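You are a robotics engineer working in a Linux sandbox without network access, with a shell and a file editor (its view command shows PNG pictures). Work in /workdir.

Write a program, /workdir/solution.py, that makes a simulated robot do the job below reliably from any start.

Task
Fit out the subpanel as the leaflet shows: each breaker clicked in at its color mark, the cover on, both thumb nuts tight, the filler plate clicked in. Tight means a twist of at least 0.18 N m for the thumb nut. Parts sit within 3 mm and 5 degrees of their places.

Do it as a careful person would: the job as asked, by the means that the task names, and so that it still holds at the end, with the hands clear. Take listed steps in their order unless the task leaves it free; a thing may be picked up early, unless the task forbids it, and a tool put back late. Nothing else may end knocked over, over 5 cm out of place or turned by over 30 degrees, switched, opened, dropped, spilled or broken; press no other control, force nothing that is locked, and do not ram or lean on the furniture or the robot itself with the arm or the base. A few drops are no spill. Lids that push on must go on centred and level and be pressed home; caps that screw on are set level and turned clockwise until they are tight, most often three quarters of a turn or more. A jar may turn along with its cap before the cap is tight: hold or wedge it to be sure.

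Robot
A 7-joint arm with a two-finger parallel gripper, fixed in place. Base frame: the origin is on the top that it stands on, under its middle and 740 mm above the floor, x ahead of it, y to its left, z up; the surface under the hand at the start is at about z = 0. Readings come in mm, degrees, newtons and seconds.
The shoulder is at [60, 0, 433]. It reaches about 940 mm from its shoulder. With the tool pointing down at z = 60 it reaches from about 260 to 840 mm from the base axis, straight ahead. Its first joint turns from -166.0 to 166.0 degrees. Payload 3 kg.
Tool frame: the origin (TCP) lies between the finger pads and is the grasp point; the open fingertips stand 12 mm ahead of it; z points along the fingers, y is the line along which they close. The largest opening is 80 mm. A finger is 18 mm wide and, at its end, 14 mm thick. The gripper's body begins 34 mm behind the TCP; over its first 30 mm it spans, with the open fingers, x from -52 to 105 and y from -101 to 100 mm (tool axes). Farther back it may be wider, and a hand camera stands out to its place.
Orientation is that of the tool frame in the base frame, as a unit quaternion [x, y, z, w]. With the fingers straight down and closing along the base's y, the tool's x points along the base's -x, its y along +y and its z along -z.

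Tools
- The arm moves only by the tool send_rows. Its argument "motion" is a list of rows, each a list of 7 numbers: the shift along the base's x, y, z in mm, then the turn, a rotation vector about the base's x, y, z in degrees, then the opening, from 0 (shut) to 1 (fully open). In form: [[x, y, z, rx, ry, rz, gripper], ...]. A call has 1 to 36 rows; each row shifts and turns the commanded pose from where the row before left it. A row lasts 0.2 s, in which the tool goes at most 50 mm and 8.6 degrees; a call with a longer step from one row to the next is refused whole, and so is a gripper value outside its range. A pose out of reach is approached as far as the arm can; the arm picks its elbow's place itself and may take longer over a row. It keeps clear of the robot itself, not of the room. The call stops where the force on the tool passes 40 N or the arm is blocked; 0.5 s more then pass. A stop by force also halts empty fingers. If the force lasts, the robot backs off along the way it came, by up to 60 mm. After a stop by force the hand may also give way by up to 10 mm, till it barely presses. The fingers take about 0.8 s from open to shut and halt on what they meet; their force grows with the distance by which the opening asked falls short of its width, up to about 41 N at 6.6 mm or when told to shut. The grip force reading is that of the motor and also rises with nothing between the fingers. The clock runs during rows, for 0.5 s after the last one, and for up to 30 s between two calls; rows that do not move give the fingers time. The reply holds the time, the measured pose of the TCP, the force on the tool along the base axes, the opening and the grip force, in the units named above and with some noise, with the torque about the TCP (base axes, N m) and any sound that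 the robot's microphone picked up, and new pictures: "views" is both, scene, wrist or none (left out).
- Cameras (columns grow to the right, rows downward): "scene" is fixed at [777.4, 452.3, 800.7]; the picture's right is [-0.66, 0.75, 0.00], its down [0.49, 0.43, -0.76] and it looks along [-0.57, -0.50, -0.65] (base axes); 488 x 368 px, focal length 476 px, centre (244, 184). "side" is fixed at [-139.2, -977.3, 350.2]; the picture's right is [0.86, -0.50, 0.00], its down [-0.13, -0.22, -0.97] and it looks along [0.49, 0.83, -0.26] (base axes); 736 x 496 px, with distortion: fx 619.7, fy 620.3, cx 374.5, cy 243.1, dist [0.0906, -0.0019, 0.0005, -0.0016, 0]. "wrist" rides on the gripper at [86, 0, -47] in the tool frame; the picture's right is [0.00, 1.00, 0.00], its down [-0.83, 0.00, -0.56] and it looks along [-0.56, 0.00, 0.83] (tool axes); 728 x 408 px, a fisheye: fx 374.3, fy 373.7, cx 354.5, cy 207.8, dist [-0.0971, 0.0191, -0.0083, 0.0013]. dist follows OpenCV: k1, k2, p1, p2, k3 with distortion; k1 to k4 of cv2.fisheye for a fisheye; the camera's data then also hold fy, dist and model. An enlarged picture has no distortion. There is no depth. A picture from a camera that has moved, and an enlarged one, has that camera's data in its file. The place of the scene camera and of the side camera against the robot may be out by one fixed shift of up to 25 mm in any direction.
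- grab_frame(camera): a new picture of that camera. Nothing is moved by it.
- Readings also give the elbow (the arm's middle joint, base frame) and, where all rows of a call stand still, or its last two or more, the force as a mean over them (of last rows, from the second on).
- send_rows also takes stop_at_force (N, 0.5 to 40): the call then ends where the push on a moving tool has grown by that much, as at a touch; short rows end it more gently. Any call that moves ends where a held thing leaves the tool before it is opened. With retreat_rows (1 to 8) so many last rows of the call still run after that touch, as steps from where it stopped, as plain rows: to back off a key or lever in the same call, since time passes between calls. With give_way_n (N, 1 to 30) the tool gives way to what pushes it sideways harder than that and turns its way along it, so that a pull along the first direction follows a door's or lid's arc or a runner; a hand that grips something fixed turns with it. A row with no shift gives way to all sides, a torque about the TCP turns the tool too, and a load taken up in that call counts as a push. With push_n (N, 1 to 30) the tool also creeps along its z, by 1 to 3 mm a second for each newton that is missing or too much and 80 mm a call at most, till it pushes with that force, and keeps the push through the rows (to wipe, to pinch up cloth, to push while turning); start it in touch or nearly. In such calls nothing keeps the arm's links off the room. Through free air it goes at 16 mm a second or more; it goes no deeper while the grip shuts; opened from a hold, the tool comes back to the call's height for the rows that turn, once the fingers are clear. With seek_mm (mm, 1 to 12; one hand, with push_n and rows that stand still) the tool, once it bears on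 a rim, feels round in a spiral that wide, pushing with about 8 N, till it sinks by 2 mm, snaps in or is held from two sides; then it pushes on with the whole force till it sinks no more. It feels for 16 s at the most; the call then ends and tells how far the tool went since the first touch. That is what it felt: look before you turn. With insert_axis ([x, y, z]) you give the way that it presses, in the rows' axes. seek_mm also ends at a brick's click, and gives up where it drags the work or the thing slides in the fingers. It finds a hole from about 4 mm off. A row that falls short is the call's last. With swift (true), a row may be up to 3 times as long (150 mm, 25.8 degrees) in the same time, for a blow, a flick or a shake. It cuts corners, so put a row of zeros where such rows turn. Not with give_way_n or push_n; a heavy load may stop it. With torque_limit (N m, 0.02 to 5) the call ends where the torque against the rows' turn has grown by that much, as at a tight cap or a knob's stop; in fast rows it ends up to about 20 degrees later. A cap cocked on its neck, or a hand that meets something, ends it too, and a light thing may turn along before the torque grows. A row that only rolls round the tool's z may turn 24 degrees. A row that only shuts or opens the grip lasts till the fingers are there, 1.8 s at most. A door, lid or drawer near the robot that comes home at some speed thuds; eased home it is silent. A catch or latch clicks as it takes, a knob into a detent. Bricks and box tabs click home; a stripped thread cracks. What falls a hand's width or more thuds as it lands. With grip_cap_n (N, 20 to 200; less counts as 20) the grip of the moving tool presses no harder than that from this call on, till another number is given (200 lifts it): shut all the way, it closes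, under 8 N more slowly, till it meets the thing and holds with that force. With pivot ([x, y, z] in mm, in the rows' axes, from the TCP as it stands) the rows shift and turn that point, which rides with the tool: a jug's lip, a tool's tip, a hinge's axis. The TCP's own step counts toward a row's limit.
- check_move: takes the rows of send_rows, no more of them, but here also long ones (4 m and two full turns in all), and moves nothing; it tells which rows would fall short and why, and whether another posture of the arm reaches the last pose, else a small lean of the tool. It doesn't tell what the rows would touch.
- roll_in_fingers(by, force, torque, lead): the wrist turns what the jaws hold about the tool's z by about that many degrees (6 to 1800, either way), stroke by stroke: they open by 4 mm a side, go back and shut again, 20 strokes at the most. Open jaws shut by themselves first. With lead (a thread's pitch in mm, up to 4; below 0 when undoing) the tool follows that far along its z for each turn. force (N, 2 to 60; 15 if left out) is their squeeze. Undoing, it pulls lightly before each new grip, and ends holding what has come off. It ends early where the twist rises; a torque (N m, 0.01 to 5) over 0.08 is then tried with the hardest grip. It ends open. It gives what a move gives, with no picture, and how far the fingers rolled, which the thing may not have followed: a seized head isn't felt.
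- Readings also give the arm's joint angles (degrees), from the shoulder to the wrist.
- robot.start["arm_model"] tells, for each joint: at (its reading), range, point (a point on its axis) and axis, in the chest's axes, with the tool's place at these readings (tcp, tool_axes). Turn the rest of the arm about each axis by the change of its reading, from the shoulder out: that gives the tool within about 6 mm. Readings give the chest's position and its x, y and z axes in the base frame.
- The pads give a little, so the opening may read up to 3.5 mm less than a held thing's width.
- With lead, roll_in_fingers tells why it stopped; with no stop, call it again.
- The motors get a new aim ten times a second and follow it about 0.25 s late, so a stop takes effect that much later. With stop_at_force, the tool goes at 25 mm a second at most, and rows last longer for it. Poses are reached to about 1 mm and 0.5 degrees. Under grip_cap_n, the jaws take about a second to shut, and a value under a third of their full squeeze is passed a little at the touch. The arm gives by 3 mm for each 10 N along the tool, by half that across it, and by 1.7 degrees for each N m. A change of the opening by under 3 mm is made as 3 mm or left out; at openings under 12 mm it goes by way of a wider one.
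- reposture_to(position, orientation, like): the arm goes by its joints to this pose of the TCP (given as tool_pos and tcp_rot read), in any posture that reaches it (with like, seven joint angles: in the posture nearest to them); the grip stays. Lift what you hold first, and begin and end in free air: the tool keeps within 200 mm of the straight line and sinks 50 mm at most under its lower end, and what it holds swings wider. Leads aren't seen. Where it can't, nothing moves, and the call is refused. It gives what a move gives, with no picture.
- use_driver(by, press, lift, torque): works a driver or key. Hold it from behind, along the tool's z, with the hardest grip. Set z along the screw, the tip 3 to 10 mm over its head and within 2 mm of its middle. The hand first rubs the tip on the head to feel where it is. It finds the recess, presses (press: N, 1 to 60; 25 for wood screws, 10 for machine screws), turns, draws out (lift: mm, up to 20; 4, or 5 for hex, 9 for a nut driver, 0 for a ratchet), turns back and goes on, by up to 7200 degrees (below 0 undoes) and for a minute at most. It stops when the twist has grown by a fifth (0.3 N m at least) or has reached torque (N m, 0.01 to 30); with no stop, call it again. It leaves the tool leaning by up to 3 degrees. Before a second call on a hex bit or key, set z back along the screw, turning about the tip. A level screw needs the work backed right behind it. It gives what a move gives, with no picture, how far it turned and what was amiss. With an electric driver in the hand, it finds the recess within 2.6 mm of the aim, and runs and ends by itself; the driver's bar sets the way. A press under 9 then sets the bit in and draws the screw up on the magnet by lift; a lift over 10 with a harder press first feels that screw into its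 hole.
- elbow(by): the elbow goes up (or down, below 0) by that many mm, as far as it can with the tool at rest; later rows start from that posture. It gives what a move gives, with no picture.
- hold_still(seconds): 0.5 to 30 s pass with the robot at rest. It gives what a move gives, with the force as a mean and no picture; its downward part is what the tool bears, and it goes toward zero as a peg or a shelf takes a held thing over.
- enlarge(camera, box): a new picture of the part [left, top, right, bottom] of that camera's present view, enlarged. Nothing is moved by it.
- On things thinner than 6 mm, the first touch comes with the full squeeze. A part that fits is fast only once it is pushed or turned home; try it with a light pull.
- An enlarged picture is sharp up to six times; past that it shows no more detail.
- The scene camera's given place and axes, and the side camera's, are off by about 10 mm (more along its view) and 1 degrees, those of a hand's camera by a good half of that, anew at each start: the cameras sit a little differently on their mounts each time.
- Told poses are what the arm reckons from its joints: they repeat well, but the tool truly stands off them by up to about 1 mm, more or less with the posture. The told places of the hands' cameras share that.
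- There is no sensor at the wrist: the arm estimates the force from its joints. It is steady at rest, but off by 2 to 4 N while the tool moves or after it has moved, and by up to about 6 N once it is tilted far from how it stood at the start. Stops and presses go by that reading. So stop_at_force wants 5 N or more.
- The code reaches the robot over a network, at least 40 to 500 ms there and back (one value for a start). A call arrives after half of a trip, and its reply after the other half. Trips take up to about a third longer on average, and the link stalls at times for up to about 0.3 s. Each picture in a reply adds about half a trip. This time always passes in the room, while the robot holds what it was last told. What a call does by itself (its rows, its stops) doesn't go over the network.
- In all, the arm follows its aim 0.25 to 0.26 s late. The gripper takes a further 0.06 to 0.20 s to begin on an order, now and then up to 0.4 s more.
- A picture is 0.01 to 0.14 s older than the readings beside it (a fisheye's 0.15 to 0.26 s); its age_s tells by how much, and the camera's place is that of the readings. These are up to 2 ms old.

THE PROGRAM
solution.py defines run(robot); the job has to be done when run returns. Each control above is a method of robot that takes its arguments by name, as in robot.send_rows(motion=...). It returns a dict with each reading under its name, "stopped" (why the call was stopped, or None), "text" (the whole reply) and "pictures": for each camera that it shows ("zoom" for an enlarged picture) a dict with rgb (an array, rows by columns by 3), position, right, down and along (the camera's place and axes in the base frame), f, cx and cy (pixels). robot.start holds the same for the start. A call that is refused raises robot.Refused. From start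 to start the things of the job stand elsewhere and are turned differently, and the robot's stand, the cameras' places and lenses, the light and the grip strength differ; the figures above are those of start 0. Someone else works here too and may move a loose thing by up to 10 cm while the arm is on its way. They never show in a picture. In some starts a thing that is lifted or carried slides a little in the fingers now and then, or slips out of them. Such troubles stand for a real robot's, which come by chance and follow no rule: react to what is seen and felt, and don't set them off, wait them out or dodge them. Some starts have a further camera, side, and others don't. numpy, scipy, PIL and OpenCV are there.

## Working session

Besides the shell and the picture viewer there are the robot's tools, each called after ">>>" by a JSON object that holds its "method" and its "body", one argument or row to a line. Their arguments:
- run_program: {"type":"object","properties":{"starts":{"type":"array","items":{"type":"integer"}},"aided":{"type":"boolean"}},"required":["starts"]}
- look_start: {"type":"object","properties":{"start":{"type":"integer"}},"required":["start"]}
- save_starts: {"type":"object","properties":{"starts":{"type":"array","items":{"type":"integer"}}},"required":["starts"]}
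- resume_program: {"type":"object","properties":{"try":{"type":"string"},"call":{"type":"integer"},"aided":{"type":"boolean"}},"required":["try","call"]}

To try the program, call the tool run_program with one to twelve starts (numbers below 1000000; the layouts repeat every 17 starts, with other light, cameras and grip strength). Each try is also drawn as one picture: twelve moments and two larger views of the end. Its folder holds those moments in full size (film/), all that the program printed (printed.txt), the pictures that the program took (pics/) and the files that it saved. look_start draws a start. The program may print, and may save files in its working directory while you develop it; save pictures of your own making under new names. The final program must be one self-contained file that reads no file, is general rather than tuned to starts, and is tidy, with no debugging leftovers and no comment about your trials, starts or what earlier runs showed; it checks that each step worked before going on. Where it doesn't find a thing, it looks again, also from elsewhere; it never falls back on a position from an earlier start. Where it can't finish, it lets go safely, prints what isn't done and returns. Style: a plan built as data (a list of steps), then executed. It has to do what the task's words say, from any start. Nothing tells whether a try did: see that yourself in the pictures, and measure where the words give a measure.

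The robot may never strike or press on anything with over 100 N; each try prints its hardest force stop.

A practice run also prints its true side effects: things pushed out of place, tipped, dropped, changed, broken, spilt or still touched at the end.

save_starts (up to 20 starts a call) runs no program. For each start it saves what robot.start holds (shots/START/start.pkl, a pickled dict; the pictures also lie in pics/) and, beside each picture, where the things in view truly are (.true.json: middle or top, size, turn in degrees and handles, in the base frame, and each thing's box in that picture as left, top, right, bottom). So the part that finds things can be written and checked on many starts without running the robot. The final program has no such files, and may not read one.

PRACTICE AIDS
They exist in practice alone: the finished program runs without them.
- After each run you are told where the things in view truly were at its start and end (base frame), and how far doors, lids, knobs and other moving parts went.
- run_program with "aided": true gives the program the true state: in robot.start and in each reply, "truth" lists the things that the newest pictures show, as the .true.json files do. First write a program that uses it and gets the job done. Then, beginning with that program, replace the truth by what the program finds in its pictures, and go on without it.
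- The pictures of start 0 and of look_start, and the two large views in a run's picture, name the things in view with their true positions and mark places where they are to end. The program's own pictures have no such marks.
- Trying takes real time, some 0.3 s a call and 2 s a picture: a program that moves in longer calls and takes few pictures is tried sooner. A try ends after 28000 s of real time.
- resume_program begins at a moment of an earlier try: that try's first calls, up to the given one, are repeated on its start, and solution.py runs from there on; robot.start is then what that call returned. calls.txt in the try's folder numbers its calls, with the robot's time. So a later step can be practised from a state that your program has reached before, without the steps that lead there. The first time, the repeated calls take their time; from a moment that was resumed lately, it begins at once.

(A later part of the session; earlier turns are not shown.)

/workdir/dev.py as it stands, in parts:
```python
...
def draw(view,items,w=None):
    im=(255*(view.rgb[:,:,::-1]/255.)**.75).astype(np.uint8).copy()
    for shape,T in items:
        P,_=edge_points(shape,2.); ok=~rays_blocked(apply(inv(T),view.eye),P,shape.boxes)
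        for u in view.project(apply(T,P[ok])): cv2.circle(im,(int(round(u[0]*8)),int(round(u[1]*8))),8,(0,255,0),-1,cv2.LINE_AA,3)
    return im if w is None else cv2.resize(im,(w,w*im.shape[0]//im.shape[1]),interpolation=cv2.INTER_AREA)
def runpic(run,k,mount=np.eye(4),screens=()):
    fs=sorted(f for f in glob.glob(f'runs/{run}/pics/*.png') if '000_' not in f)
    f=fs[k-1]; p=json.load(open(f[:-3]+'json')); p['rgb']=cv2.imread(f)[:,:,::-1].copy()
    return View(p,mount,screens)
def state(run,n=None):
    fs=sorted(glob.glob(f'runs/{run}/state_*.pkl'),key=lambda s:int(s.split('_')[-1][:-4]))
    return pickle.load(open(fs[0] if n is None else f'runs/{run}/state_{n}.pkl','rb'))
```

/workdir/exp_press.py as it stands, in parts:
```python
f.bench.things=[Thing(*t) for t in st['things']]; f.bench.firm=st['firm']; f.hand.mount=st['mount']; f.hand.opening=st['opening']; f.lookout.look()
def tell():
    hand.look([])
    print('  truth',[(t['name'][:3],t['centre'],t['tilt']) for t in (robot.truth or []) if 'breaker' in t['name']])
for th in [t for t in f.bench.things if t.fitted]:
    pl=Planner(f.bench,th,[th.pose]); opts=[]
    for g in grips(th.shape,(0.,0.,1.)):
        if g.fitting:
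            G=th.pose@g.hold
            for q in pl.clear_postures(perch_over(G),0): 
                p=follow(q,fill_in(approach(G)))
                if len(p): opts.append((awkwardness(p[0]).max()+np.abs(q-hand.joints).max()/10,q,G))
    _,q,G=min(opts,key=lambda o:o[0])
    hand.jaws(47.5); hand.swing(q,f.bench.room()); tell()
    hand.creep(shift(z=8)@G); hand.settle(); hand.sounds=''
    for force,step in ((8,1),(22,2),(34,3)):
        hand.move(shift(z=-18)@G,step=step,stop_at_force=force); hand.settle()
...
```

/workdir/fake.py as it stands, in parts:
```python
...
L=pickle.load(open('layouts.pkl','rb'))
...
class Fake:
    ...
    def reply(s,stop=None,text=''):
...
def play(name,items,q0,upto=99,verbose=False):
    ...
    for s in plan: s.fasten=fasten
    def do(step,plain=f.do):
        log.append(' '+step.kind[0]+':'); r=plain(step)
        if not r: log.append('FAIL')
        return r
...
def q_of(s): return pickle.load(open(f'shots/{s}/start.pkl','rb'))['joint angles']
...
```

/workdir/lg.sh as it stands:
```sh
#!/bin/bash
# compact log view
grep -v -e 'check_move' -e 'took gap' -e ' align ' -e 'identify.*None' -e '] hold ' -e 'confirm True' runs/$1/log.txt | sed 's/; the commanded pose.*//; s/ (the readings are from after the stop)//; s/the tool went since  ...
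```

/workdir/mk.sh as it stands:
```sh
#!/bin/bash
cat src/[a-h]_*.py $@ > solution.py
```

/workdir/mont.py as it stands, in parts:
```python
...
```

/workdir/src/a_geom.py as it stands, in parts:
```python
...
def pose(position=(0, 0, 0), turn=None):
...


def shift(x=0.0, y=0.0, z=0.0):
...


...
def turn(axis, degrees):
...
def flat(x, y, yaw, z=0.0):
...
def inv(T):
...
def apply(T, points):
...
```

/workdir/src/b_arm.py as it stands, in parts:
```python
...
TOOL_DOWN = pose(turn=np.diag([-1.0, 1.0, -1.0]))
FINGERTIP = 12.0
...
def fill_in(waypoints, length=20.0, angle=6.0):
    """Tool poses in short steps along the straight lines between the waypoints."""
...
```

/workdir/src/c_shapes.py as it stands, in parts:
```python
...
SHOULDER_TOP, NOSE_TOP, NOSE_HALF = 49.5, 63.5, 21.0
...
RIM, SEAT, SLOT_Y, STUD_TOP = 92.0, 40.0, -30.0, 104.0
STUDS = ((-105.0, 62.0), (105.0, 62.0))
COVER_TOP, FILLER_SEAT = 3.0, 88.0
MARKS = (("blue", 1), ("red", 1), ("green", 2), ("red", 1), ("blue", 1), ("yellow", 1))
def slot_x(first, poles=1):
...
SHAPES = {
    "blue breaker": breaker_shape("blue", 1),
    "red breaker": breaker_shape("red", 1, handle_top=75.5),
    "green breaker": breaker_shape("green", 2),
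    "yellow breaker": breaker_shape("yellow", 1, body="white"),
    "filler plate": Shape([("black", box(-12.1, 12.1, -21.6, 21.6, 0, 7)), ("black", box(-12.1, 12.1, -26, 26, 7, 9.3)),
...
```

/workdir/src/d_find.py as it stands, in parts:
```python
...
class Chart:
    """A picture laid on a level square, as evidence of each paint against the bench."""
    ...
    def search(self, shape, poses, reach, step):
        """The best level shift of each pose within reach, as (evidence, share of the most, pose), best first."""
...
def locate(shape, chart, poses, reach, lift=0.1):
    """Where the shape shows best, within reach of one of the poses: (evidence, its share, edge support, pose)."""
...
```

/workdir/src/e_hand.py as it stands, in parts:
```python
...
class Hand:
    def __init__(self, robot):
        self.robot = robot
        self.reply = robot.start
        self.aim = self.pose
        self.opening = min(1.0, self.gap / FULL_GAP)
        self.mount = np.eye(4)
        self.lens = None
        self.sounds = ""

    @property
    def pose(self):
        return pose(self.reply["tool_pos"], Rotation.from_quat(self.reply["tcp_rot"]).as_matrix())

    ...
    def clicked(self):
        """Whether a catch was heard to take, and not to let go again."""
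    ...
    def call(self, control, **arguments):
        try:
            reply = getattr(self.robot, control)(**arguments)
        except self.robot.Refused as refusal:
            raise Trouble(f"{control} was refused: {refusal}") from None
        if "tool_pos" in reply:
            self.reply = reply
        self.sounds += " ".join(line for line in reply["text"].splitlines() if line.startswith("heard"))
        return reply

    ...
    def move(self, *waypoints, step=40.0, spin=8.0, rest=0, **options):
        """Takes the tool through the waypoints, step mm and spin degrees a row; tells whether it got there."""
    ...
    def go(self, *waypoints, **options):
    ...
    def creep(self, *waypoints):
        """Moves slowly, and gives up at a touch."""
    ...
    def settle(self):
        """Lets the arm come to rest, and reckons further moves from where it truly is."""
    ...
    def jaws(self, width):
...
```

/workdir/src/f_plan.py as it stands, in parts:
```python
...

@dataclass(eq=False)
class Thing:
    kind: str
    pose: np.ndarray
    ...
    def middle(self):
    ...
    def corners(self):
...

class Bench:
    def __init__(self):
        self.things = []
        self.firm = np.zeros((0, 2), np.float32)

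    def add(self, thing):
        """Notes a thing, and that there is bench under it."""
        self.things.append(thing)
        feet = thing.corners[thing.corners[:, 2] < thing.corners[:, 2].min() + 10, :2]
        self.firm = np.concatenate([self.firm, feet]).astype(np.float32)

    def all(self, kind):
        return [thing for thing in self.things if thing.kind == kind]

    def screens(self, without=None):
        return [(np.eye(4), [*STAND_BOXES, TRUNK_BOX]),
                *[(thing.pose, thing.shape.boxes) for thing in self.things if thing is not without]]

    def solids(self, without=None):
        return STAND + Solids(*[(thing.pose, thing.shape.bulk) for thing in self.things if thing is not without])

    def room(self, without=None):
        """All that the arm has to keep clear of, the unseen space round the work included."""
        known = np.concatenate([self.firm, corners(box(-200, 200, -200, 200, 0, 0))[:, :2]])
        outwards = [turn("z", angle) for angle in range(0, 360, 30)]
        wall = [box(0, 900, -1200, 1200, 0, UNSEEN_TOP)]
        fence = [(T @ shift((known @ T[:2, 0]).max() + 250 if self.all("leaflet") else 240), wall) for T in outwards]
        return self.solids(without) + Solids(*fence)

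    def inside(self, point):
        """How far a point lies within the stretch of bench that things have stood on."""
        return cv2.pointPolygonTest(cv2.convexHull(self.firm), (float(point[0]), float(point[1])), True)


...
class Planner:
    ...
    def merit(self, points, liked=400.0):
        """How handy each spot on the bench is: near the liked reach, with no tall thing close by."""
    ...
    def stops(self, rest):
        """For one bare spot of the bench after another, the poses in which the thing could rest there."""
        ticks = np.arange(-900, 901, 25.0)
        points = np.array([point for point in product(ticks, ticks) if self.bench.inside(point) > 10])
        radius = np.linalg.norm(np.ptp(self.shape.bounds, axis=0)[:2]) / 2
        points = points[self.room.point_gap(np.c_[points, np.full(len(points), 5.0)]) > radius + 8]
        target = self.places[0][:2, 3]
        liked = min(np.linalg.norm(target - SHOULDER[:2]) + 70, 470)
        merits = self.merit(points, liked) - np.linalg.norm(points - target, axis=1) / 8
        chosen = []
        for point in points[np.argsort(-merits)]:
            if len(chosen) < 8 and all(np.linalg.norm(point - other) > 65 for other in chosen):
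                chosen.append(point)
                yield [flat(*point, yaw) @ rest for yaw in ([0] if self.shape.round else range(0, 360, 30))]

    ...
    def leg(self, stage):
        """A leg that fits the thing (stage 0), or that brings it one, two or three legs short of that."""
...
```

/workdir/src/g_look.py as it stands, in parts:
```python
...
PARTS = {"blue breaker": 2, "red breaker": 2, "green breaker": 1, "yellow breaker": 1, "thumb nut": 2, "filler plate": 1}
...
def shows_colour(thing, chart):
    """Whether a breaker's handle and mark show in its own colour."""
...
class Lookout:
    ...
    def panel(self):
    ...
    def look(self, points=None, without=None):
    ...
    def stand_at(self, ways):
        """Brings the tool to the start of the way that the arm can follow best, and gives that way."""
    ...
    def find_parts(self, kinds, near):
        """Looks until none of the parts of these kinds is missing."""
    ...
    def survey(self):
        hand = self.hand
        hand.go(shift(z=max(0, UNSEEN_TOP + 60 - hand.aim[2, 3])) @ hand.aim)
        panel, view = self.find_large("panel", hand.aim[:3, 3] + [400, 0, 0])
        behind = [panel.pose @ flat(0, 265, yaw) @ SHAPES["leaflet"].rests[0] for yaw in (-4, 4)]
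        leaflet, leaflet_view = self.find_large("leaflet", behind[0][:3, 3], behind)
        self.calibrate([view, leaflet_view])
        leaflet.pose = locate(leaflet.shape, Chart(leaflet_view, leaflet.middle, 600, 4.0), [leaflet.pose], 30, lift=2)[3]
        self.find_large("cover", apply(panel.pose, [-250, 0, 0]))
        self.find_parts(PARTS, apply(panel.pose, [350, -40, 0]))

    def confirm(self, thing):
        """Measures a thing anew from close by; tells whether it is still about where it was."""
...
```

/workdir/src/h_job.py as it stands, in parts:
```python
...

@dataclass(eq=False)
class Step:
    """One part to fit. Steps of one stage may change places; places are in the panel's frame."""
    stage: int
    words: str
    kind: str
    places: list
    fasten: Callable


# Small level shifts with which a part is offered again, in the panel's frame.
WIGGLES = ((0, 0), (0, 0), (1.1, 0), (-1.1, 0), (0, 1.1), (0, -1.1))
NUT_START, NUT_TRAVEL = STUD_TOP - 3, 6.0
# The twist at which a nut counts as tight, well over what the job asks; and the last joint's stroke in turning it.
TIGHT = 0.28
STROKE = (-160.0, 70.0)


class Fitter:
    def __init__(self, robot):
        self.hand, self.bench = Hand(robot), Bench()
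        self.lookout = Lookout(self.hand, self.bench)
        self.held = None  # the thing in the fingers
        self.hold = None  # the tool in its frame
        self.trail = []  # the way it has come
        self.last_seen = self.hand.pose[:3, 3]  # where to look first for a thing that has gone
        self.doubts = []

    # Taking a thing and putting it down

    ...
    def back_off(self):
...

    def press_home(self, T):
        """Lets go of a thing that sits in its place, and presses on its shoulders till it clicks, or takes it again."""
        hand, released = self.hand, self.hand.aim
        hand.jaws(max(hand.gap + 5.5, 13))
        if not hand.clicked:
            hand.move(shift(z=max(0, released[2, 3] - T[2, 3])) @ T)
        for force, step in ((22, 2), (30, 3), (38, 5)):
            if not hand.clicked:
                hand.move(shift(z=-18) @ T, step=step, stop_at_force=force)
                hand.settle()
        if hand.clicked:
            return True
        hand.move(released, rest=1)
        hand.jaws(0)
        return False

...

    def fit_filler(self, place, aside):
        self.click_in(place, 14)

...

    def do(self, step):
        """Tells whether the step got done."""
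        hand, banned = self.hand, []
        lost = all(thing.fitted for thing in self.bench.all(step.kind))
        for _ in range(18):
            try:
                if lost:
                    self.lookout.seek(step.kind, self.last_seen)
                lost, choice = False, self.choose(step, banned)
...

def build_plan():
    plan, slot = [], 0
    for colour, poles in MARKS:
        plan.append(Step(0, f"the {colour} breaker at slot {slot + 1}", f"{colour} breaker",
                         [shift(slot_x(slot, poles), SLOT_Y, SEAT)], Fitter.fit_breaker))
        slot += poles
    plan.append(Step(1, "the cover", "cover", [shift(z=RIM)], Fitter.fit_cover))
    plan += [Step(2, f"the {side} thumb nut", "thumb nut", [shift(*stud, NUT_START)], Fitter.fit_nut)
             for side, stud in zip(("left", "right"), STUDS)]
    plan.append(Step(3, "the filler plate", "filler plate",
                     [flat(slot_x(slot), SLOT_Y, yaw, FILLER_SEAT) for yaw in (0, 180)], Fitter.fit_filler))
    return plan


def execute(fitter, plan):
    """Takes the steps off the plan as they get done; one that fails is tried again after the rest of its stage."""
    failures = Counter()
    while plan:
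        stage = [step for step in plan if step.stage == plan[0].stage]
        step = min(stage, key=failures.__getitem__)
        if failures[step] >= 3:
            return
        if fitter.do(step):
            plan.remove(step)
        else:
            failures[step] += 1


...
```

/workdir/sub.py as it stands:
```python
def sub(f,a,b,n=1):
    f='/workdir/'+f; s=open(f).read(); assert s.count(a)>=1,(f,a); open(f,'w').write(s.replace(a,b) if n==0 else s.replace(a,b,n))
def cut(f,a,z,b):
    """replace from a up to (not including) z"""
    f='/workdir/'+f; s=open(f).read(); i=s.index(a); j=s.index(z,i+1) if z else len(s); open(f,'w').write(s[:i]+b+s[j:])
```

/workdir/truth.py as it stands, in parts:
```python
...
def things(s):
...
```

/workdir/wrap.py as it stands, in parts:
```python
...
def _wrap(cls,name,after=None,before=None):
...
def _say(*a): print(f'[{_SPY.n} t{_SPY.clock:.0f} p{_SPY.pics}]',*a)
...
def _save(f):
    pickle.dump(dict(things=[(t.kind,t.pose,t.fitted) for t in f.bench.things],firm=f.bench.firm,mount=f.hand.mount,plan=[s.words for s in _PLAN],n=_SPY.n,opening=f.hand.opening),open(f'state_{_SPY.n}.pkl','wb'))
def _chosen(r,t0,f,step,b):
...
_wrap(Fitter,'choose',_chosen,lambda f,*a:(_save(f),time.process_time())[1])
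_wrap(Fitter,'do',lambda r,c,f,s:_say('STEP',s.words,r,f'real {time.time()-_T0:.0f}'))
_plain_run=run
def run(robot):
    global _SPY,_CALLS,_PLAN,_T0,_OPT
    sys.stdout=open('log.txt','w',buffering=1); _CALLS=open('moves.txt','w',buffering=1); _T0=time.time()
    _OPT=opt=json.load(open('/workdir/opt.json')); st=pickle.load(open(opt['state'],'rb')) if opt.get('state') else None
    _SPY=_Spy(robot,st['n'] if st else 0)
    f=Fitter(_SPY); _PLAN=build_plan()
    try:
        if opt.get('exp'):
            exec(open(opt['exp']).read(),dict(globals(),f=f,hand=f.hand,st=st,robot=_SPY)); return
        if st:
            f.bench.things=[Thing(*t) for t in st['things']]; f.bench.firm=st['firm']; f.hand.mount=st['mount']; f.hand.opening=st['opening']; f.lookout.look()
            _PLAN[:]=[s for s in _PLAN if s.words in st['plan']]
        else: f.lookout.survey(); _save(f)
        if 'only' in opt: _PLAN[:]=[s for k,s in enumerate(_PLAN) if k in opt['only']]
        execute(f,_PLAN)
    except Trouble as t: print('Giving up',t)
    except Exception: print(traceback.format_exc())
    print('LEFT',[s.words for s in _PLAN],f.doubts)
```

```bash
cd /workdir && cp -r src src_025 && cat > edge.py <<'E'
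"""Margins of staging spots and carry paths to the bench's edges (panel frame), by the kinematic stand-in."""
src=open('fake.py').read().split("if __name__")[0]
exec(src)
plain=Fitter.run_leg; REC=[]
def spy(self,step,t,leg,aside):
    P=inv(self.lookout.panel.pose); m=lambda p:min(p[1]+425,680-p[0],p[0]+580,410-p[1])
    if leg.grip.width:
        way=fill_in([t.pose@leg.grip.hold,*leg.way])
        REC.append((None if leg.final else round(m(apply(P,leg.goal[:3,3]))),round(min(m(apply(P,T[:3,3])) for T in way)),round(m(apply(P,t.middle))),leg.cost))
    plain(self,step,t,leg,aside)
Fitter.run_leg=spy
for s in map(int,sys.argv[1:]):
    REC.clear(); play(s,L[s],q_of(s),6)
    print('   ',s,'stages',[r[0] for r in REC if r[0]],'dips',[(r[1],r[2]) for r in REC if r[1]<min(r[2],r[0] or 999)-15],'cost',round(np.mean([r[3] for r in REC])),round(max(r[3] for r in REC)))
E
nproc; for g in "0 1 2 3 4" "5 6 7 8" "9 10 11 12" "13 14 15 16"; do (OMP_NUM_THREADS=1 python3 edge.py $g > "edge_${g// /_}.txt" 2>&1 &) ; done; sleep 150; cat edge_*.txt
```

```text
2
0 looks1 t43 v10 b:F r:HUF g:UF r:UF b:UF y:UF t351 cpu27 
    0 stages [278, 240, 240, 240, 240, 240] dips [(215, 362), (214, 240), (206, 227)] cost 35 60
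1 looks2 t45 v11 b:HUF r:UF g:F r:UF b:HUF y:UF t381 cpu62 
    1 stages [258, 239, 239, 239, 276, 239, 239] dips [(217, 249), (215, 276), (212, 239)] cost 36 65
2 looks1 t42 v10 b:UF r:F g:DFAIL r:HUF b:DUF y:UF g:DHUF t429 cpu22 
    2 stages [295, 259, 240, 240, 240, 277, 240] dips [(218, 320), (216, 415), (212, 240)] cost 31 51
3 looks2 t44 v11 b:UF r:UF g:HUF r:UF b:HUF y:UF t401 cpu24 
13 looks2 t44 v11 b:UF r:UF g:HUF r:HUF b:HUF y:UF t433 cpu30 
    13 stages [220, 220, 238, 220, 240, 240, 195, 195, 195] dips [(207, 283)] cost 31 57
14 looks1 t42 v10 b:UF r:UF g:FAIL r:HUF b:UF y:HUF g:DHUF t446 cpu33 
    14 stages [221, 221, 196, 196, 196, 196, 196, 221, 221] dips [(151, 376), (199, 330)] cost 30 59
15 looks1 t48 v12 b:UF r:F g:HUF r:F b:UF y:UF t313 cpu21 
    15 stages [245, 277, 245, 245, 245] dips [(229, 256), (255, 307), (220, 245)] cost 26 38
16 looks2 t44 v11 b:HUF r:F g:HUF r:UF b:UF y:UF t390 cpu25 
    16 stages [231, 194, 230, 193, 168, 167, 167] dips [(169, 224), (167, 194), (199, 331), (165, 193)] cost 39 61
5 looks1 t41 v10 b:HUF r:F g:DDHUF r:F b:DHUF y:UF t400 cpu25 
    5 stages [228, 210, 228, 210, 228, 210, 210] dips [(188, 264)] cost 25 39
6 looks2 t44 v11 b:HUF r:F g:HUF r:F b:HUF y:F t366 cpu28 
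    6 stages [247, 215, 234, 215, 252, 215] dips [(194, 240), (192, 215), (193, 363), (188, 253), (188, 215)] cost 33 56
7 looks1 t41 v10 b:UF r:F g:HUF r:UF b:HUF y:HUF t419 cpu30 
    7 stages [170, 207, 170, 170, 207, 170, 207, 170] dips [(175, 367), (143, 170), (146, 297), (143, 170), (175, 360), (142, 170)] cost 39 59
8 looks2 t44 v11 b:UF r:UF g:UF r:UF b:UF y:UF t354 cpu27 
    8 stages [179, 154, 154, 179, 179, 179] dips [] cost 37 49
9 looks2 t46 v11 b:UF r:F g:F r:UF b:HUF y:UF t315 cpu18 
    9 stages [172, 172, 209, 172, 172] dips [(153, 177), (148, 258), (144, 172)] cost 27 48
10 looks1 t42 v10 b:F r:HUF g:F r:HUF b:UF y:F t324 cpu40 
    10 stages [347, 332, 226, 188, 188] dips [(290, 313), (165, 196), (160, 188)] cost 44 75
11 looks2 t44 v11 b:UF r:F g:UF r:UF b:UF y:UF t321 cpu17 
    11 stages [170, 170, 170, 170, 170] dips [] cost 25 42
12 looks1 t43 v10 b:F r:UF g:UF r:UF b:HUF y:UF t357 cpu28 
    12 stages [354, 355, 180, 342, 305, 305] dips [(244, 304), (281, 353), (278, 305)] cost 45 63
```

```bash
cd /workdir && cat > ed1.py <<'E'
from sub import *
cut('src/f_plan.py','class Bench:','    def all(self, kind)','''class Bench:
    def __init__(self):
        self.things = []
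        self.feet = np.zeros((0, 2), np.float32)  # where things have stood
        self.ground = None  # the outline of the stretch of bench that the work was laid out on

    def add(self, thing):
        self.things.append(thing)
        feet = thing.corners[thing.corners[:, 2] < thing.corners[:, 2].min() + 10, :2]
        self.feet = np.concatenate([self.feet, feet]).astype(np.float32)

    def mark_ground(self):
        self.ground = cv2.convexHull(self.feet)

''')
sub('src/f_plan.py','np.concatenate([self.firm, corners','np.concatenate([self.feet, corners')
cut('src/f_plan.py','    def inside(self, point):','\n\n@dataclass','''    def inside(self, point):
        """How far a point lies within the ground, and so away from the bench's edges."""
        return cv2.pointPolygonTest(self.ground, (float(point[0]), float(point[1])), True)
''')
sub('src/f_plan.py','''        merits = self.merit(points, liked) - np.linalg.norm(points - target, axis=1) / 8
''','''        merits = (self.merit(points, liked) - np.linalg.norm(points - target, axis=1) / 8
                  + np.minimum([self.bench.inside(point) for point in points], 70))
''')
sub('src/g_look.py','''        self.find_parts(PARTS, apply(panel.pose, [350, -40, 0]))
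''','''        self.find_parts(PARTS, apply(panel.pose, [350, -40, 0]))
        self.bench.mark_ground()
''')
sub('wrap.py','firm=f.bench.firm,','firm=f.bench.feet,ground=f.bench.ground,catches=f.hand.catches,')
sub('wrap.py',"f.bench.firm=st['firm'];","f.bench.feet=st['firm']; f.bench.ground=st.get('ground',cv2.convexHull(st['firm'])); f.hand.catches=st.get('catches',opt.get('catches',0));")
sub('src/e_hand.py','''        self.sounds = ""

    @property
    def pose''','''        self.sounds = ""
        self.catches = 0  # how many were heard to take, less those heard to let go

    @property
    def pose''')
sub('src/e_hand.py','''        self.sounds += " ".join(line for line in reply["text"].splitlines() if line.startswith("heard"))
''','''        heard = " ".join(line for line in reply["text"].splitlines() if line.startswith("heard"))
        self.sounds += heard
        self.catches += heard.count("snap") - heard.count("pop")
''')
E
python3 ed1.py; rm edge_*.txt; for g in "0 1 2 3 4 5 6 7" "8 9 10 11 12 13 14 15 16"; do (OMP_NUM_THREADS=1 python3 edge.py $g > "edge_${g// /_}.txt" 2>&1 &) ; done; sleep 280; cat edge_*.txt
```

```text
0 looks1 t43 v10 b:F r:HUF g:UF r:UF b:UF y:UF t345 cpu12 
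    0 stages [328, 290, 290, 290, 290, 290] dips [(265, 362), (262, 290), (206, 227)] cost 35 57
1 looks2 t45 v11 b:HUF r:UF g:F r:UF b:HUF y:UF t394 cpu25 
    1 stages [258, 239, 239, 314, 351, 314, 314] dips [(217, 249), (285, 314), (231, 250)] cost 42 82
2 looks1 t42 v10 b:UF r:F g:DFAIL r:HUF b:DUF y:UF g:DHUF t432 cpu15 
    2 stages [295, 259, 295, 290, 290, 352, 315] dips [(218, 320), (291, 415), (287, 315)] cost 32 51
3 looks2 t44 v11 b:UF r:UF g:HUF r:F b:HUF y:UF t388 cpu16 
    3 stages [240, 240, 295, 295, 277, 240, 240] dips [(239, 384), (252, 290), (212, 240)] cost 37 55
4 looks1 t42 v10 b:UF r:UF g:UF r:HUF b:DHUF y:UF t425 cpu18 
    4 stages [280, 280, 315, 332, 365, 328, 365, 405] dips [] cost 38 51
5 looks1 t41 v10 b:HUF r:F g:DDHUF r:F b:DHUF y:UF t411 cpu13 
    5 stages [267, 235, 267, 235, 254, 235, 235] dips [(212, 235), (229, 287), (211, 235), (213, 264)] cost 27 58
6 looks2 t44 v11 b:HUF r:F g:HUF r:F b:HUF y:F t353 cpu22 
    6 stages [277, 240, 234, 215, 272, 240] dips [(208, 240), (213, 240), (193, 363), (219, 253), (217, 240)] cost 29 38
7 looks1 t41 v10 b:UF r:F g:HUF r:UF b:HUF y:HUF t418 cpu14 
    7 stages [195, 232, 195, 195, 232, 195, 257, 220] dips [(200, 367), (167, 195), (171, 297), (168, 195), (225, 360), (193, 220)] cost 36 54
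8 looks2 t44 v11 b:UF r:UF g:UF r:UF b:UF y:UF t357 cpu13 
    8 stages [204, 204, 229, 229, 229, 228] dips [(167, 191), (199, 222)] cost 37 49
9 looks2 t46 v11 b:UF r:F g:F r:UF b:HUF y:UF t320 cpu8 
    9 stages [197, 197, 234, 197, 172] dips [(153, 177), (173, 258), (169, 197)] cost 28 48
10 looks1 t42 v10 b:F r:HUF g:F r:HUF b:UF y:F t322 cpu17 
    10 stages [347, 332, 275, 237, 237] dips [(290, 313), (212, 237)] cost 44 75
11 looks2 t44 v11 b:UF r:F g:UF r:UF b:UF y:UF t315 cpu7 
    11 stages [195, 195, 195, 195, 195] dips [] cost 26 43
12 looks1 t43 v10 b:F r:UF g:UF r:UF b:HUF y:UF t363 cpu13 
    12 stages [354, 355, 230, 342, 305, 305] dips [(244, 304), (281, 353), (278, 305)] cost 44 63
13 looks2 t44 v11 b:UF r:UF g:HUF r:HUF b:HUF y:UF t419 cpu13 
    13 stages [220, 220, 358, 390, 333, 295, 238, 220, 220] dips [(262, 283), (268, 295)] cost 32 57
14 looks1 t42 v10 b:UF r:UF g:FAIL r:HUF b:UF y:HUF g:DHUF t444 cpu17 
    14 stages [221, 221, 240, 221, 221, 240, 221, 221, 221] dips [(190, 376), (189, 241)] cost 31 59
15 looks1 t48 v12 b:UF r:F g:HUF r:F b:UF y:UF t311 cpu9 
    15 stages [245, 332, 295, 295, 295] dips [(229, 256), (267, 295)] cost 27 40
16 looks2 t44 v11 b:HUF r:F g:HUF r:UF b:HUF y:UF t413 cpu18 
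    16 stages [325, 218, 237, 218, 217, 229, 192, 191] dips [(263, 388), (212, 331), (168, 224), (164, 192)] cost 33 54
```

```bash
cd /workdir && diff -r src_025 src; cat opt.json
```

```text
diff -r src_025/e_hand.py src/e_hand.py
19a20
>         self.catches = 0  # how many were heard to take, less those heard to let go
49c50,52
<         self.sounds += " ".join(line for line in reply["text"].splitlines() if line.startswith("heard"))
---
>         heard = " ".join(line for line in reply["text"].splitlines() if line.startswith("heard"))
>         self.sounds += heard
>         self.catches += heard.count("snap") - heard.count("pop")
diff -r src_025/f_plan.py src/f_plan.py
35c35,36
<         self.firm = np.zeros((0, 2), np.float32)
---
>         self.feet = np.zeros((0, 2), np.float32)  # where things have stood
>         self.ground = None  # the outline of the stretch of bench that the work was laid out on
38d38
<         """Notes a thing, and that there is bench under it."""
41c41,44
<         self.firm = np.concatenate([self.firm, feet]).astype(np.float32)
---
>         self.feet = np.concatenate([self.feet, feet]).astype(np.float32)
> 
>     def mark_ground(self):
>         self.ground = cv2.convexHull(self.feet)
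55c58
<         known = np.concatenate([self.firm, corners(box(-200, 200, -200, 200, 0, 0))[:, :2]])
---
>         known = np.concatenate([self.feet, corners(box(-200, 200, -200, 200, 0, 0))[:, :2]])
62,63c65,66
<         """How far a point lies within the stretch of bench that things have stood on."""
<         return cv2.pointPolygonTest(cv2.convexHull(self.firm), (float(point[0]), float(point[1])), True)
---
>         """How far a point lies within the ground, and so away from the bench's edges."""
>         return cv2.pointPolygonTest(self.ground, (float(point[0]), float(point[1])), True)
266c269,270
<         merits = self.merit(points, liked) - np.linalg.norm(points - target, axis=1) / 8
---
>         merits = (self.merit(points, liked) - np.linalg.norm(points - target, axis=1) / 8
>                   + np.minimum([self.bench.inside(point) for point in points], 70))
diff -r src_025/g_look.py src/g_look.py
204a205
>         self.bench.mark_ground()
{"state":"/workdir/runs/025_start3021/state_398.pkl","exp":"/workdir/exp_press.py"}
```

```bash
cd /workdir && cat > ed2.py <<'E'
from sub import *
f='src/h_job.py'
cut(f,'@dataclass(eq=False)\nclass Step:','# Small level shifts','''@dataclass(eq=False)
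class Fitting:
    """A step that fits one part; places are in the panel's frame. Steps of one stage may change places."""
    stage: int
    words: str
    kind: str
    places: list
    fasten: Callable

    def run(self, fitter):
        return fitter.fit(self)


@dataclass(eq=False)
class Pressing:
    """A step that sees to it that so many catches hold, as a part can jog its neighbour out of its catch.

    The fingertips press on each breaker either side of spot, which is in the breaker's frame."""
    stage: int
    words: str
    catches: int
    spot: tuple
    opening: float

    def run(self, fitter):
        return fitter.press_breakers(self)


''')
cut(f,'    def press_home(self, T):','        if hand.clicked:\n            return True','''    def press(self, T, done):
        """Presses down where the tool comes to bear at T, harder each time, till done() holds."""
        for force, step in ((22, 2), (30, 3), (38, 5)):
            self.hand.move(shift(z=-18) @ T, step=step, stop_at_force=force)
            self.hand.settle()
            if done():
                return

    def press_home(self, T):
        """Lets go of a thing that sits in its place and presses on its shoulders; takes it again if it has not clicked."""
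        hand, released = self.hand, self.hand.aim
        hand.jaws(max(hand.gap + 5.5, 13))
        hand.move(shift(z=max(0, released[2, 3] - T[2, 3])) @ T)
        self.press(T, lambda: hand.clicked)
''')
sub(f,'''    def fit_filler(self''','''    def press_breakers(self, step):
        hand = self.hand
        tips = [thing.pose @ shift(*step.spot) for thing in self.bench.things if thing.fitted and "breaker" in thing.kind]
        tips.sort(key=lambda T: T[:3, 3] @ T[:3, 0])
        ways = [[shift(z=50 + FINGERTIP) @ T @ turn("z", yaw) @ TOOL_DOWN for T in tips] for yaw in (0, 180)]

        def all_hold():
            return hand.catches >= step.catches

        for _ in range(2):
            if all_hold():
                return True
            hand.jaws(step.opening)
            with suppress(Trouble):
                for above in self.lookout.stand_at(ways) or []:
                    hand.go(above)
                    hand.creep(shift(z=-44) @ above)
                    self.press(shift(z=-50) @ above, all_hold)
                    hand.go(above)
            self.back_off()
        if not all_hold():
            self.doubts.append(f"{step.words}: one was heard to pop out, and not to click in again")
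        return True

    def fit_filler(self''')
sub(f,'    def do(self, step):','    def fit(self, step):')
cut(f,'def build_plan():','def execute','''def build_plan():
    plan, slot = [], 0
    for colour, poles in MARKS:
        plan.append(Fitting(0, f"the {colour} breaker at slot {slot + 1}", f"{colour} breaker",
                            [shift(slot_x(slot, poles), SLOT_Y, SEAT)], Fitter.fit_breaker))
        slot += poles
    plan.append(Pressing(1, "pressing the breakers home", len(MARKS), (0, 0, SHOULDER_TOP), 52.0))
    plan.append(Fitting(2, "the cover", "cover", [shift(z=RIM)], Fitter.fit_cover))
    plan += [Fitting(3, f"the {side} thumb nut", "thumb nut", [shift(*stud, NUT_START)], Fitter.fit_nut)
             for side, stud in zip(("left", "right"), STUDS)]
    plan.append(Fitting(4, "the filler plate", "filler plate",
                        [flat(slot_x(slot), SLOT_Y, yaw, FILLER_SEAT) for yaw in (0, 180)], Fitter.fit_filler))
    plan.append(Pressing(5, "the last check of the breakers", len(MARKS) + 1, (0, -8, NOSE_TOP), 22.0))
    return plan


''')
sub(f,'if fitter.do(step):','if step.run(fitter):')
sub('wrap.py',"_wrap(Fitter,'do',","_wrap(Fitter,'press_breakers',lambda r,c,f,s:_say('STEP',s.words,'catches',c,'->',f.hand.catches),lambda f,s:f.hand.catches)\n_wrap(Fitter,'fit',")
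sub('fake.py',"def do(step,plain=f.do)","def do(step,plain=f.fit)")
sub('fake.py',"f.do=do","f.fit=do")
sub('exp_press.py',"f.bench.firm=st['firm']","f.bench.feet=st['firm']")
E
python3 ed2.py; python3 fake.py 99 0 5 2>&1 | tail; echo '{"state":"/workdir/runs/025_start2016/state_276.pkl","exp":"/workdir/exp_press.py"}' > opt.json; ./mk.sh wrap.py; ./lg.sh 025_start2016 | grep feel
```

```text
0 looks1 t43 v10 b:F r:HUF g:UF r:UF b:UF y:UF c:F t:F t:F f:F t634 cpu15 
5 looks1 t41 v10 b:HUF r:F g:DDHUF r:F b:DHUF y:UF c:F t:UF t:UF f:UF t927 cpu21 
[57 t97 p21] feel True off [-0.16 -0.34 -0.4 ]
[120 t220 p27] feel True off [ 0.24 -0.22 -0.2 ]
[142 t267 p29] feel True off [ 0.24 -0.79  1.5 ]
[208 t374 p35] feel True off [-1.16 -0.07  0.  ]
[249 t441 p39] feel True off [ 0.04 -0.45  0.2 ]
[272 t477 p41] feel True off [-0.76 -0.13  0.1 ]
[531 t886 p49] feel True off [-0.8   0.05  1.85]
```

>>> {"method": "resume_program", "body": {
  "try": "025_start2016",
  "call": 276,
  "aided": true
}}

```text
start 2016: the program ran to its end; ended at 588 s after 76 calls; force stops 1, the hardest at 42 N; side effects: none; picture: runs/027_start2016/film.png
truly, at the start (base frame, mm): subpanel cover middle [226.0, 315.0, 13.0], turned -99.0 degrees; fifteen-amp breaker middle [213.0, -256.0, 37.0], turned -97.0 degrees; twenty-amp breaker middle [83.0, -283.0, 12.0], turned 112.0 degrees; double breaker middle [328.0, -253.0, 37.0], turned -67.0 degrees; twenty-amp breaker middle [482.0, -312.0, 12.0], turned -154.0 degrees; fifteen-amp breaker middle [315.0, -449.0, 37.0], turned -86.0 degrees; ground fault breaker middle [150.0, -420.0, 37.0], turned -73.0 degrees; thumb nut middle [240.0, -508.0, 8.0], turned 126.0 degrees; thumb nut middle [291.0, -551.0, 8.0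], turned 64.0 degrees; filler plate middle [481.0, -504.0, 13.0], turned -7.0 degrees
truly, at the end (base frame, mm): subpanel cover middle [226.0, 315.0, 13.0], turned -99.0 degrees; fifteen-amp breaker middle [280.0, 39.0, 77.0], turned -90.0 degrees; twenty-amp breaker middle [280.0, -63.0, 78.0], turned -90.0 degrees; double breaker middle [280.0, -25.0, 77.0], turned -91.0 degrees; twenty-amp breaker middle [280.0, 13.0, 78.0], turned -90.0 degrees; fifteen-amp breaker middle [280.0, -88.0, 77.0], turned -90.0 degrees; ground fault breaker middle [280.0, -114.0, 77.0], turned -90.0 degrees; thumb nut middle [240.0, -508.0, 8.0], turned 126.0 degrees; thumb nut middle [291.0, -551.0, 8.0], turned 64.0 degrees; filler plate middle [481.0, -504.0, 13.0], turned -7.0 degrees; subpanel leaflet middle [561.0, 4.0, 133.0], turned -81.0 degrees
truly, parts that move: cordless heat gun trigger slides from 0 (shut) to 8 (open) mm: -0 at the start, -0 to -0 on the way, -0 at the end; auger drill chuck turns from 0 (shut) to 360 (open) degrees: 0 at the start, 0 to 0 on the way, 0 at the end
```

```bash
cd /workdir && grep -v '^  truth' runs/027_start2016/log.txt | cut -c1-150; head -1 runs/027_start2016/log.txt | cut -c1-260
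```

```text
green breaker [280.1 -24.3  40. ] 8 [ 0.41  0.06 -1.7 ] [1.35 0.75 1.91] ''
green breaker [280.1 -24.3  40. ] 22 [ 0.41 -0.04 -1.7 ] [ 1.54 -0.09  1.75] ''
green breaker [280.1 -24.3  40. ] 34 [ 0.31 -0.04 -1.7 ] [ 0.9  -0.54  0.68] ''
red breaker [280.1 -62.4  40. ] 8 [ 0.33 -0.24 -1.1 ] [ 0.28 -1.4   1.16] ''
      #299 send_rows ['heard: pop', "stopped in row 5: the force on the tool changed by as much as was asked; the commanded pose now lies on the row's
      #300 send_rows ['heard: snap']
red breaker [280.1 -62.4  40. ] 22 [ 0.23 -0.14 -1.3 ] [ 1.16 -0.97  1.43] 'heard: popheard: snap'
red breaker [280.1 -62.4  40. ] 34 [ 0.03 -0.24 -1.7 ] [ 0.98 -0.46  4.61] 'heard: popheard: snap'
yellow breaker [ 280.  -113.2   40. ] 8 [ 0.37 -0.04 -1.7 ] [ 3.05 -1.12  2.85] ''
yellow breaker [ 280.  -113.2   40. ] 22 [ 0.27 -0.04 -1.7 ] [ 2.72 -1.03  2.77] ''
yellow breaker [ 280.  -113.2   40. ] 34 [ 0.27 -0.04 -1.7 ] [1.83 0.52 1.59] ''
red breaker [280.1  13.8  40. ] 8 [ 0.58 -0.14 -1.7 ] [ 0.76 -0.52  2.86] ''
red breaker [280.1  13.8  40. ] 22 [ 0.48 -0.14 -1.7 ] [ 1.79 -0.45  2.32] ''
      #325 send_rows ['stopped in row 5: the force on the tool passed its limit at 42 N (the readings are from after the stop); the commanded pose is 
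red breaker [280.1  13.8  40. ] 34 [ 0.48 -0.14 -1.7 ] [ 2.35 -1.1   3.14] ''
blue breaker [280.1  39.2  40. ] 8 [ 0.16  0.26 -1.6 ] [ 2.77 -1.26  2.03] ''
blue breaker [280.1  39.2  40. ] 22 [ 0.16  0.16 -1.6 ] [ 1.96 -1.03  1.87] ''
blue breaker [280.1  39.2  40. ] 34 [ 0.16  0.26 -1.6 ] [ 2.06 -0.91  3.68] ''
blue breaker [280.  -87.8  40. ] 8 [ 0.25  0.16 -1.6 ] [-0.53 -0.37  2.14] ''
blue breaker [280.  -87.8  40. ] 22 [ 0.25  0.06 -1.8 ] [ 0.19 -0.83  3.54] ''
blue breaker [280.  -87.8  40. ] 34 [ 0.15  0.06 -1.8 ] [ 0.92 -0.19  2.61] ''
  truth [('fif', [280.0, 39.0, 77.0], 0), ('twe', [280.0, -63.0, 79.0], 0), ('dou', [280.0, -25.0, 77.0], 0), ('twe', [280.0, 13.0, 78.0], 0), ('fif', [280.0, -88.0, 77.0], 0), ('gro', [280.0, -114.0, 77.0], 0)]
```

```bash
cd /workdir && cat > ed3.py <<'E'
from sub import *
f='src/h_job.py'
cut(f,'    def press(self, T, done):','        if hand.clicked:\n            return True','''    def press(self, done):
        """Presses down on what lies just under the fingertips, harder each time, till done() holds."""
        deep = shift(z=-22) @ self.hand.aim
        for force, step in ((22, 2), (30, 3), (38, 5)):
            self.hand.move(deep, step=step, stop_at_force=force)
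            self.hand.settle()
            if done():
                return

    def press_home(self, T):
        """Lets go of a thing that sits in its place and presses on its shoulders; takes it again if it has not clicked."""
        hand, released = self.hand, self.hand.aim
        hand.jaws(max(hand.gap + 5.5, 13))
        if not hand.clicked:
            hand.move(shift(z=max(0, released[2, 3] - T[2, 3])) @ T)
        self.press(lambda: hand.clicked)
''')
sub(f,'''                    hand.creep(shift(z=-44) @ above)
                    self.press(shift(z=-50) @ above, all_hold)
''','''                    hand.creep(shift(z=-45) @ above)
                    self.press(all_hold)
''')
E
python3 ed3.py; cat > exp_press2.py <<'E'
f.bench.things=[Thing(*t) for t in st['things']]; f.bench.feet=st['firm']; f.hand.mount=st['mount']; f.hand.opening=st['opening']; f.lookout.look()
step=[s for s in _PLAN if isinstance(s,Pressing)][_OPT['which']]; step.catches=6; hand.catches=5
step.run(f); print(f.doubts)
E
echo '{"state":"/workdir/runs/025_start3021/state_398.pkl","exp":"/workdir/exp_press2.py","which":1}' > opt.json; ./mk.sh wrap.py
```

```text
(no output)
```

>>> {"method": "resume_program", "body": {
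  "try": "025_start3021",
  "call": 398
}}

```text
start 3021: the program ran to its end; ended at 891 s after 48 calls; force stops 3, the hardest at 54 N; side effects: none; picture: runs/028_start3021/film.png
truly, at the start (base frame, mm): subpanel cover middle [239.0, 274.0, 13.0], turned -99.0 degrees; fifteen-amp breaker middle [273.0, -258.0, 12.0], turned 133.0 degrees; twenty-amp breaker middle [138.0, -326.0, 12.0], turned 85.0 degrees; double breaker middle [385.0, -246.0, 25.0], turned -131.0 degrees; twenty-amp breaker middle [384.0, -365.0, 12.0], turned -71.0 degrees; fifteen-amp breaker middle [458.0, -452.0, 37.0], turned -99.0 degrees; ground fault breaker middle [277.0, -464.0, 12.0], turned -140.0 degrees; thumb nut middle [116.0, -591.0, 8.0], turned -11.0 degrees; thumb nut middle [274.0, -562.0, 8.0], turned 108.0 degrees; filler plate middle [367.0, -508.0, 13.0], turned 127.0 degrees
truly, at the end (base frame, mm): subpanel cover middle [239.0, 274.0, 13.0], turned -99.0 degrees; fifteen-amp breaker middle [280.0, -88.0, 78.0], turned -91.0 degrees; twenty-amp breaker middle [280.0, -63.0, 78.0], turned -91.0 degrees; double breaker middle [280.0, -25.0, 77.0], turned -91.0 degrees; twenty-amp breaker middle [280.0, 14.0, 78.0], turned -91.0 degrees; fifteen-amp breaker middle [280.0, 39.0, 77.0], turned -90.0 degrees; ground fault breaker middle [280.0, -113.0, 77.0], turned -90.0 degrees; thumb nut middle [116.0, -591.0, 8.0], turned -11.0 degrees; thumb nut middle [274.0, -562.0, 8.0], turned 108.0 degrees; filler plate middle [367.0, -508.0, 13.0], turned 127.0 degrees; subpanel leaflet middle [595.0, 19.0, 133.0], turned -87.0 degrees
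```

```bash
cd /workdir && cut -c1-170 runs/028_start3021/log.txt; cut -c1-150 runs/028_start3021/moves.txt | sed -n '2,14p;38,50p'
```

```text
      #409 send_rows ['stopped in row 4: the force on the tool passed its limit at 54 N (the readings are from after the stop); the commanded pose is now the measured one
      #418 send_rows ['stopped in row 4: the force on the tool passed its limit at 49 N (the readings are from after the stop); the commanded pose is now the measured one
      #427 send_rows ['stopped in row 4: the force on the tool passed its limit at 50 N (the readings are from after the stop); the commanded pose is now the measured one
      #432 send_rows ['heard: snap', "stopped in row 7: the force on the tool changed by as much as was asked; the commanded pose now lies on the row's line, as far along
[446 t891 p1] STEP the last check of the breakers catches 5 -> 6
[]
   #400 810.7 send_rows 1 [0. 0. 0. 0. 0. 0.] {} -> [278.0, -113.6, 173.1] F[0.8, 1.8, 2.4] gap 22.3 []
   #401 814.9 reposture_to 0  {} -> [271.6, 40.8, 165.8] F[-0.4, 1.4, 0.2] gap 22.3 []
   #402 816.0 send_rows 1 [0. 0. 0. 0. 0. 0.] {} -> [271.7, 40.7, 165.8] F[-0.4, 1.4, 0.2] gap 22.3 []
   #403 817.0 send_rows 1 [0. 0. 0. 0. 0. 0.] {} -> [271.7, 40.7, 165.8] F[-0.4, 1.4, 0.2] gap 22.3 []
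   #404 819.7 send_rows 3 [  0.   0. -45.   0.   0.   0.] {'stop_at_force': 8} -> [271.2, 41.5, 120.6] F[-0.2, 1.8, 1.5] gap 22.3 []
   #405 822.0 send_rows 12 [  0.   0. -22.   0.   0.   0.] {'stop_at_force': 22} -> [271.5, 41.3, 116.6] F[1.0, 2.6, 1.9] gap 22.5 ["stopped in row 7:
   #406 823.3 send_rows 2 [0. 0. 0. 0. 0. 0.] {} -> [271.5, 41.3, 116.6] F[1.5, 2.2, 0.7] gap 22.5 []
   #407 825.1 send_rows 7 [  0.1  -0.4 -18.1   0.    0.2  -0.2] {'stop_at_force': 30} -> [271.4, 41.2, 116.6] F[-1.0, 1.3, 0.5] gap 22.3 ["stopped in 
   #408 826.4 send_rows 2 [0. 0. 0. 0. 0. 0.] {} -> [271.4, 41.2, 116.6] F[-1.1, 0.6, 1.4] gap 22.3 []
   #409 828.0 send_rows 4 [  0.2  -0.3 -18.1   0.    0.2  -0. ] {'stop_at_force': 38} -> [271.5, 41.5, 116.7] F[0.4, 2.3, 2.1] gap 22.3 ['stopped in r
   #410 829.3 send_rows 2 [0. 0. 0. 0. 0. 0.] {} -> [271.4, 41.5, 116.6] F[1.0, 2.3, 6.7] gap 22.3 []
   #411 830.8 send_rows 2 [ 0.2 -0.6 48.9  0.   0.6 -0.1] {} -> [271.1, 40.0, 165.0] F[0.5, 1.3, 0.8] gap 22.3 []
   #412 831.8 send_rows 1 [ -0.2 -25.4   0.    0.    0.    0. ] {} -> [271.2, 15.1, 164.9] F[0.5, 2.9, 1.9] gap 22.3 []
   #436 873.6 send_rows 3 [  0.   0. -45.   0.   0.   0.] {'stop_at_force': 8} -> [269.8, -85.6, 120.0] F[0.5, 2.0, 0.4] gap 22.3 []
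   #437 875.8 send_rows 12 [  0.   0. -22.   0.   0.   0.] {'stop_at_force': 22} -> [270.2, -86.3, 116.9] F[-0.5, 2.9, 3.6] gap 22.3 ["stopped in row 
   #438 877.0 send_rows 2 [0. 0. 0. 0. 0. 0.] {} -> [270.3, -86.2, 117.1] F[-0.8, 2.7, 3.1] gap 22.3 []
   #439 878.6 send_rows 2 [ 0.1  0.1 48.4  0.1 -0.4 -0.1] {} -> [269.8, -86.6, 165.5] F[0.7, 0.6, 1.6] gap 22.3 []
   #440 879.7 send_rows 1 [ -0.2 -25.4   0.    0.    0.    0. ] {} -> [269.3, -111.1, 165.2] F[0.8, 2.0, 0.1] gap 22.3 []
   #441 882.3 send_rows 3 [  0.   0. -45.   0.   0.   0.] {'stop_at_force': 8} -> [269.9, -111.2, 119.9] F[1.6, 2.0, 0.5] gap 22.3 []
   #442 884.7 send_rows 12 [  0.   0. -22.   0.   0.   0.] {'stop_at_force': 22} -> [269.6, -111.6, 116.3] F[0.7, 0.8, 1.0] gap 22.3 ["stopped in row 
   #443 886.0 send_rows 2 [0. 0. 0. 0. 0. 0.] {} -> [269.6, -111.6, 116.3] F[0.8, 0.3, 1.6] gap 22.5 []
   #444 887.7 send_rows 2 [ 0.6  0.1 49.2  0.1  0.4  0.3] {} -> [269.8, -111.6, 166.1] F[-1.2, 1.2, -0.8] gap 22.3 []
   #445 889.0 send_rows 2 [0. 0. 0. 0. 0. 0.] {} -> [270.1, -111.1, 165.3] F[-0.4, 1.7, -0.7] gap 22.3 []
   #446 890.6 send_rows 4 [ 0.3 -0.1 70.   0.   0.   0. ] {} -> [270.2, -111.4, 236.2] F[0.5, 0.9, -0.5] gap 22.3 []
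```

```bash
cd /workdir && cat > idt.py <<'E'
exec(open('dev.py').read())
run,k,x,y=sys.argv[1],int(sys.argv[2]),float(sys.argv[3]),float(sys.argv[4])
st=state(run); 
print(sorted(os.listdir(f'runs/{run}/pics'))[:40:2]) if 0 else None
v=runpic(run,k,st['mount']); point=np.array([x,y,12.])
chart=Chart(v,point,110,1.5); items=[]
for kind in PARTS:
    shape=SHAPES[kind]
    poses=[flat(*point[:2],yaw)@rest for rest in shape.rests for yaw in ([0] if shape.round else range(0,360,15))]
    e,sh,su,T=locate(shape,chart,poses,18 if shape.round else 40)
    print(kind,round(e),round(sh,2),round(su,2),round(e*su),shows_colour(Thing(kind,T),chart),Thing(kind,T).middle.round())
    if kind in('red breaker','filler plate'): items.append((shape,T))
cv2.imwrite('idt.png',np.hstack([draw(v,[],420),draw(v,items,420)]))
E
ls runs/025_start3025/pics | grep png | head -20 | tr '\n' ' '; python3 idt.py 025_start3025 13 66 -431; for d in runs/02[45]_*; do python3 - $d <<'E'
import sys,re
import numpy as np
for l in open(sys.argv[1]+'/log.txt'):
    m=re.search(r"identify.*err \[(.*?)\]",l)
    if m and np.abs(np.array(m.group(1).split(),float)).max()>8: print(sys.argv[1],l[:150].strip())
E
done
```

```text
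000_scene.png 000_side.png 000_wrist.png 006_wrist.png 010_wrist.png 015_wrist.png 018_wrist.png 023_wrist.png 025_wrist.png 028_wrist.png 030_wrist.png 034_wrist.png 038_wrist.png 039_zoom.png 040_zoom.png 042_zoom.png 043_zoom.png 044_zoom.png 046_zoom.png 047_zoom.png blue breaker 3677 0.74 0.45 1644 False [  60. -417.   12.]
red breaker 3727 0.74 0.45 1665 False [  60. -417.   12.]
green breaker 1959 0.6 0.47 922 False [  60. -431.   38.]
yellow breaker 407 0.1 0.16 64 False [  40. -397.   37.]
thumb nut 35 0.06 0.2 7 True [  57. -423.    8.]
filler plate 1159 0.89 0.26 301 True [  82. -437.   12.]
runs/025_start3025 [33 t58 p13] identify [  66. -431.] ('filler plate', array([  82., -437.,   12.]), array([-0.,  0.,  1.]), 'err [ 22.1 -23.4   0.2]')
```

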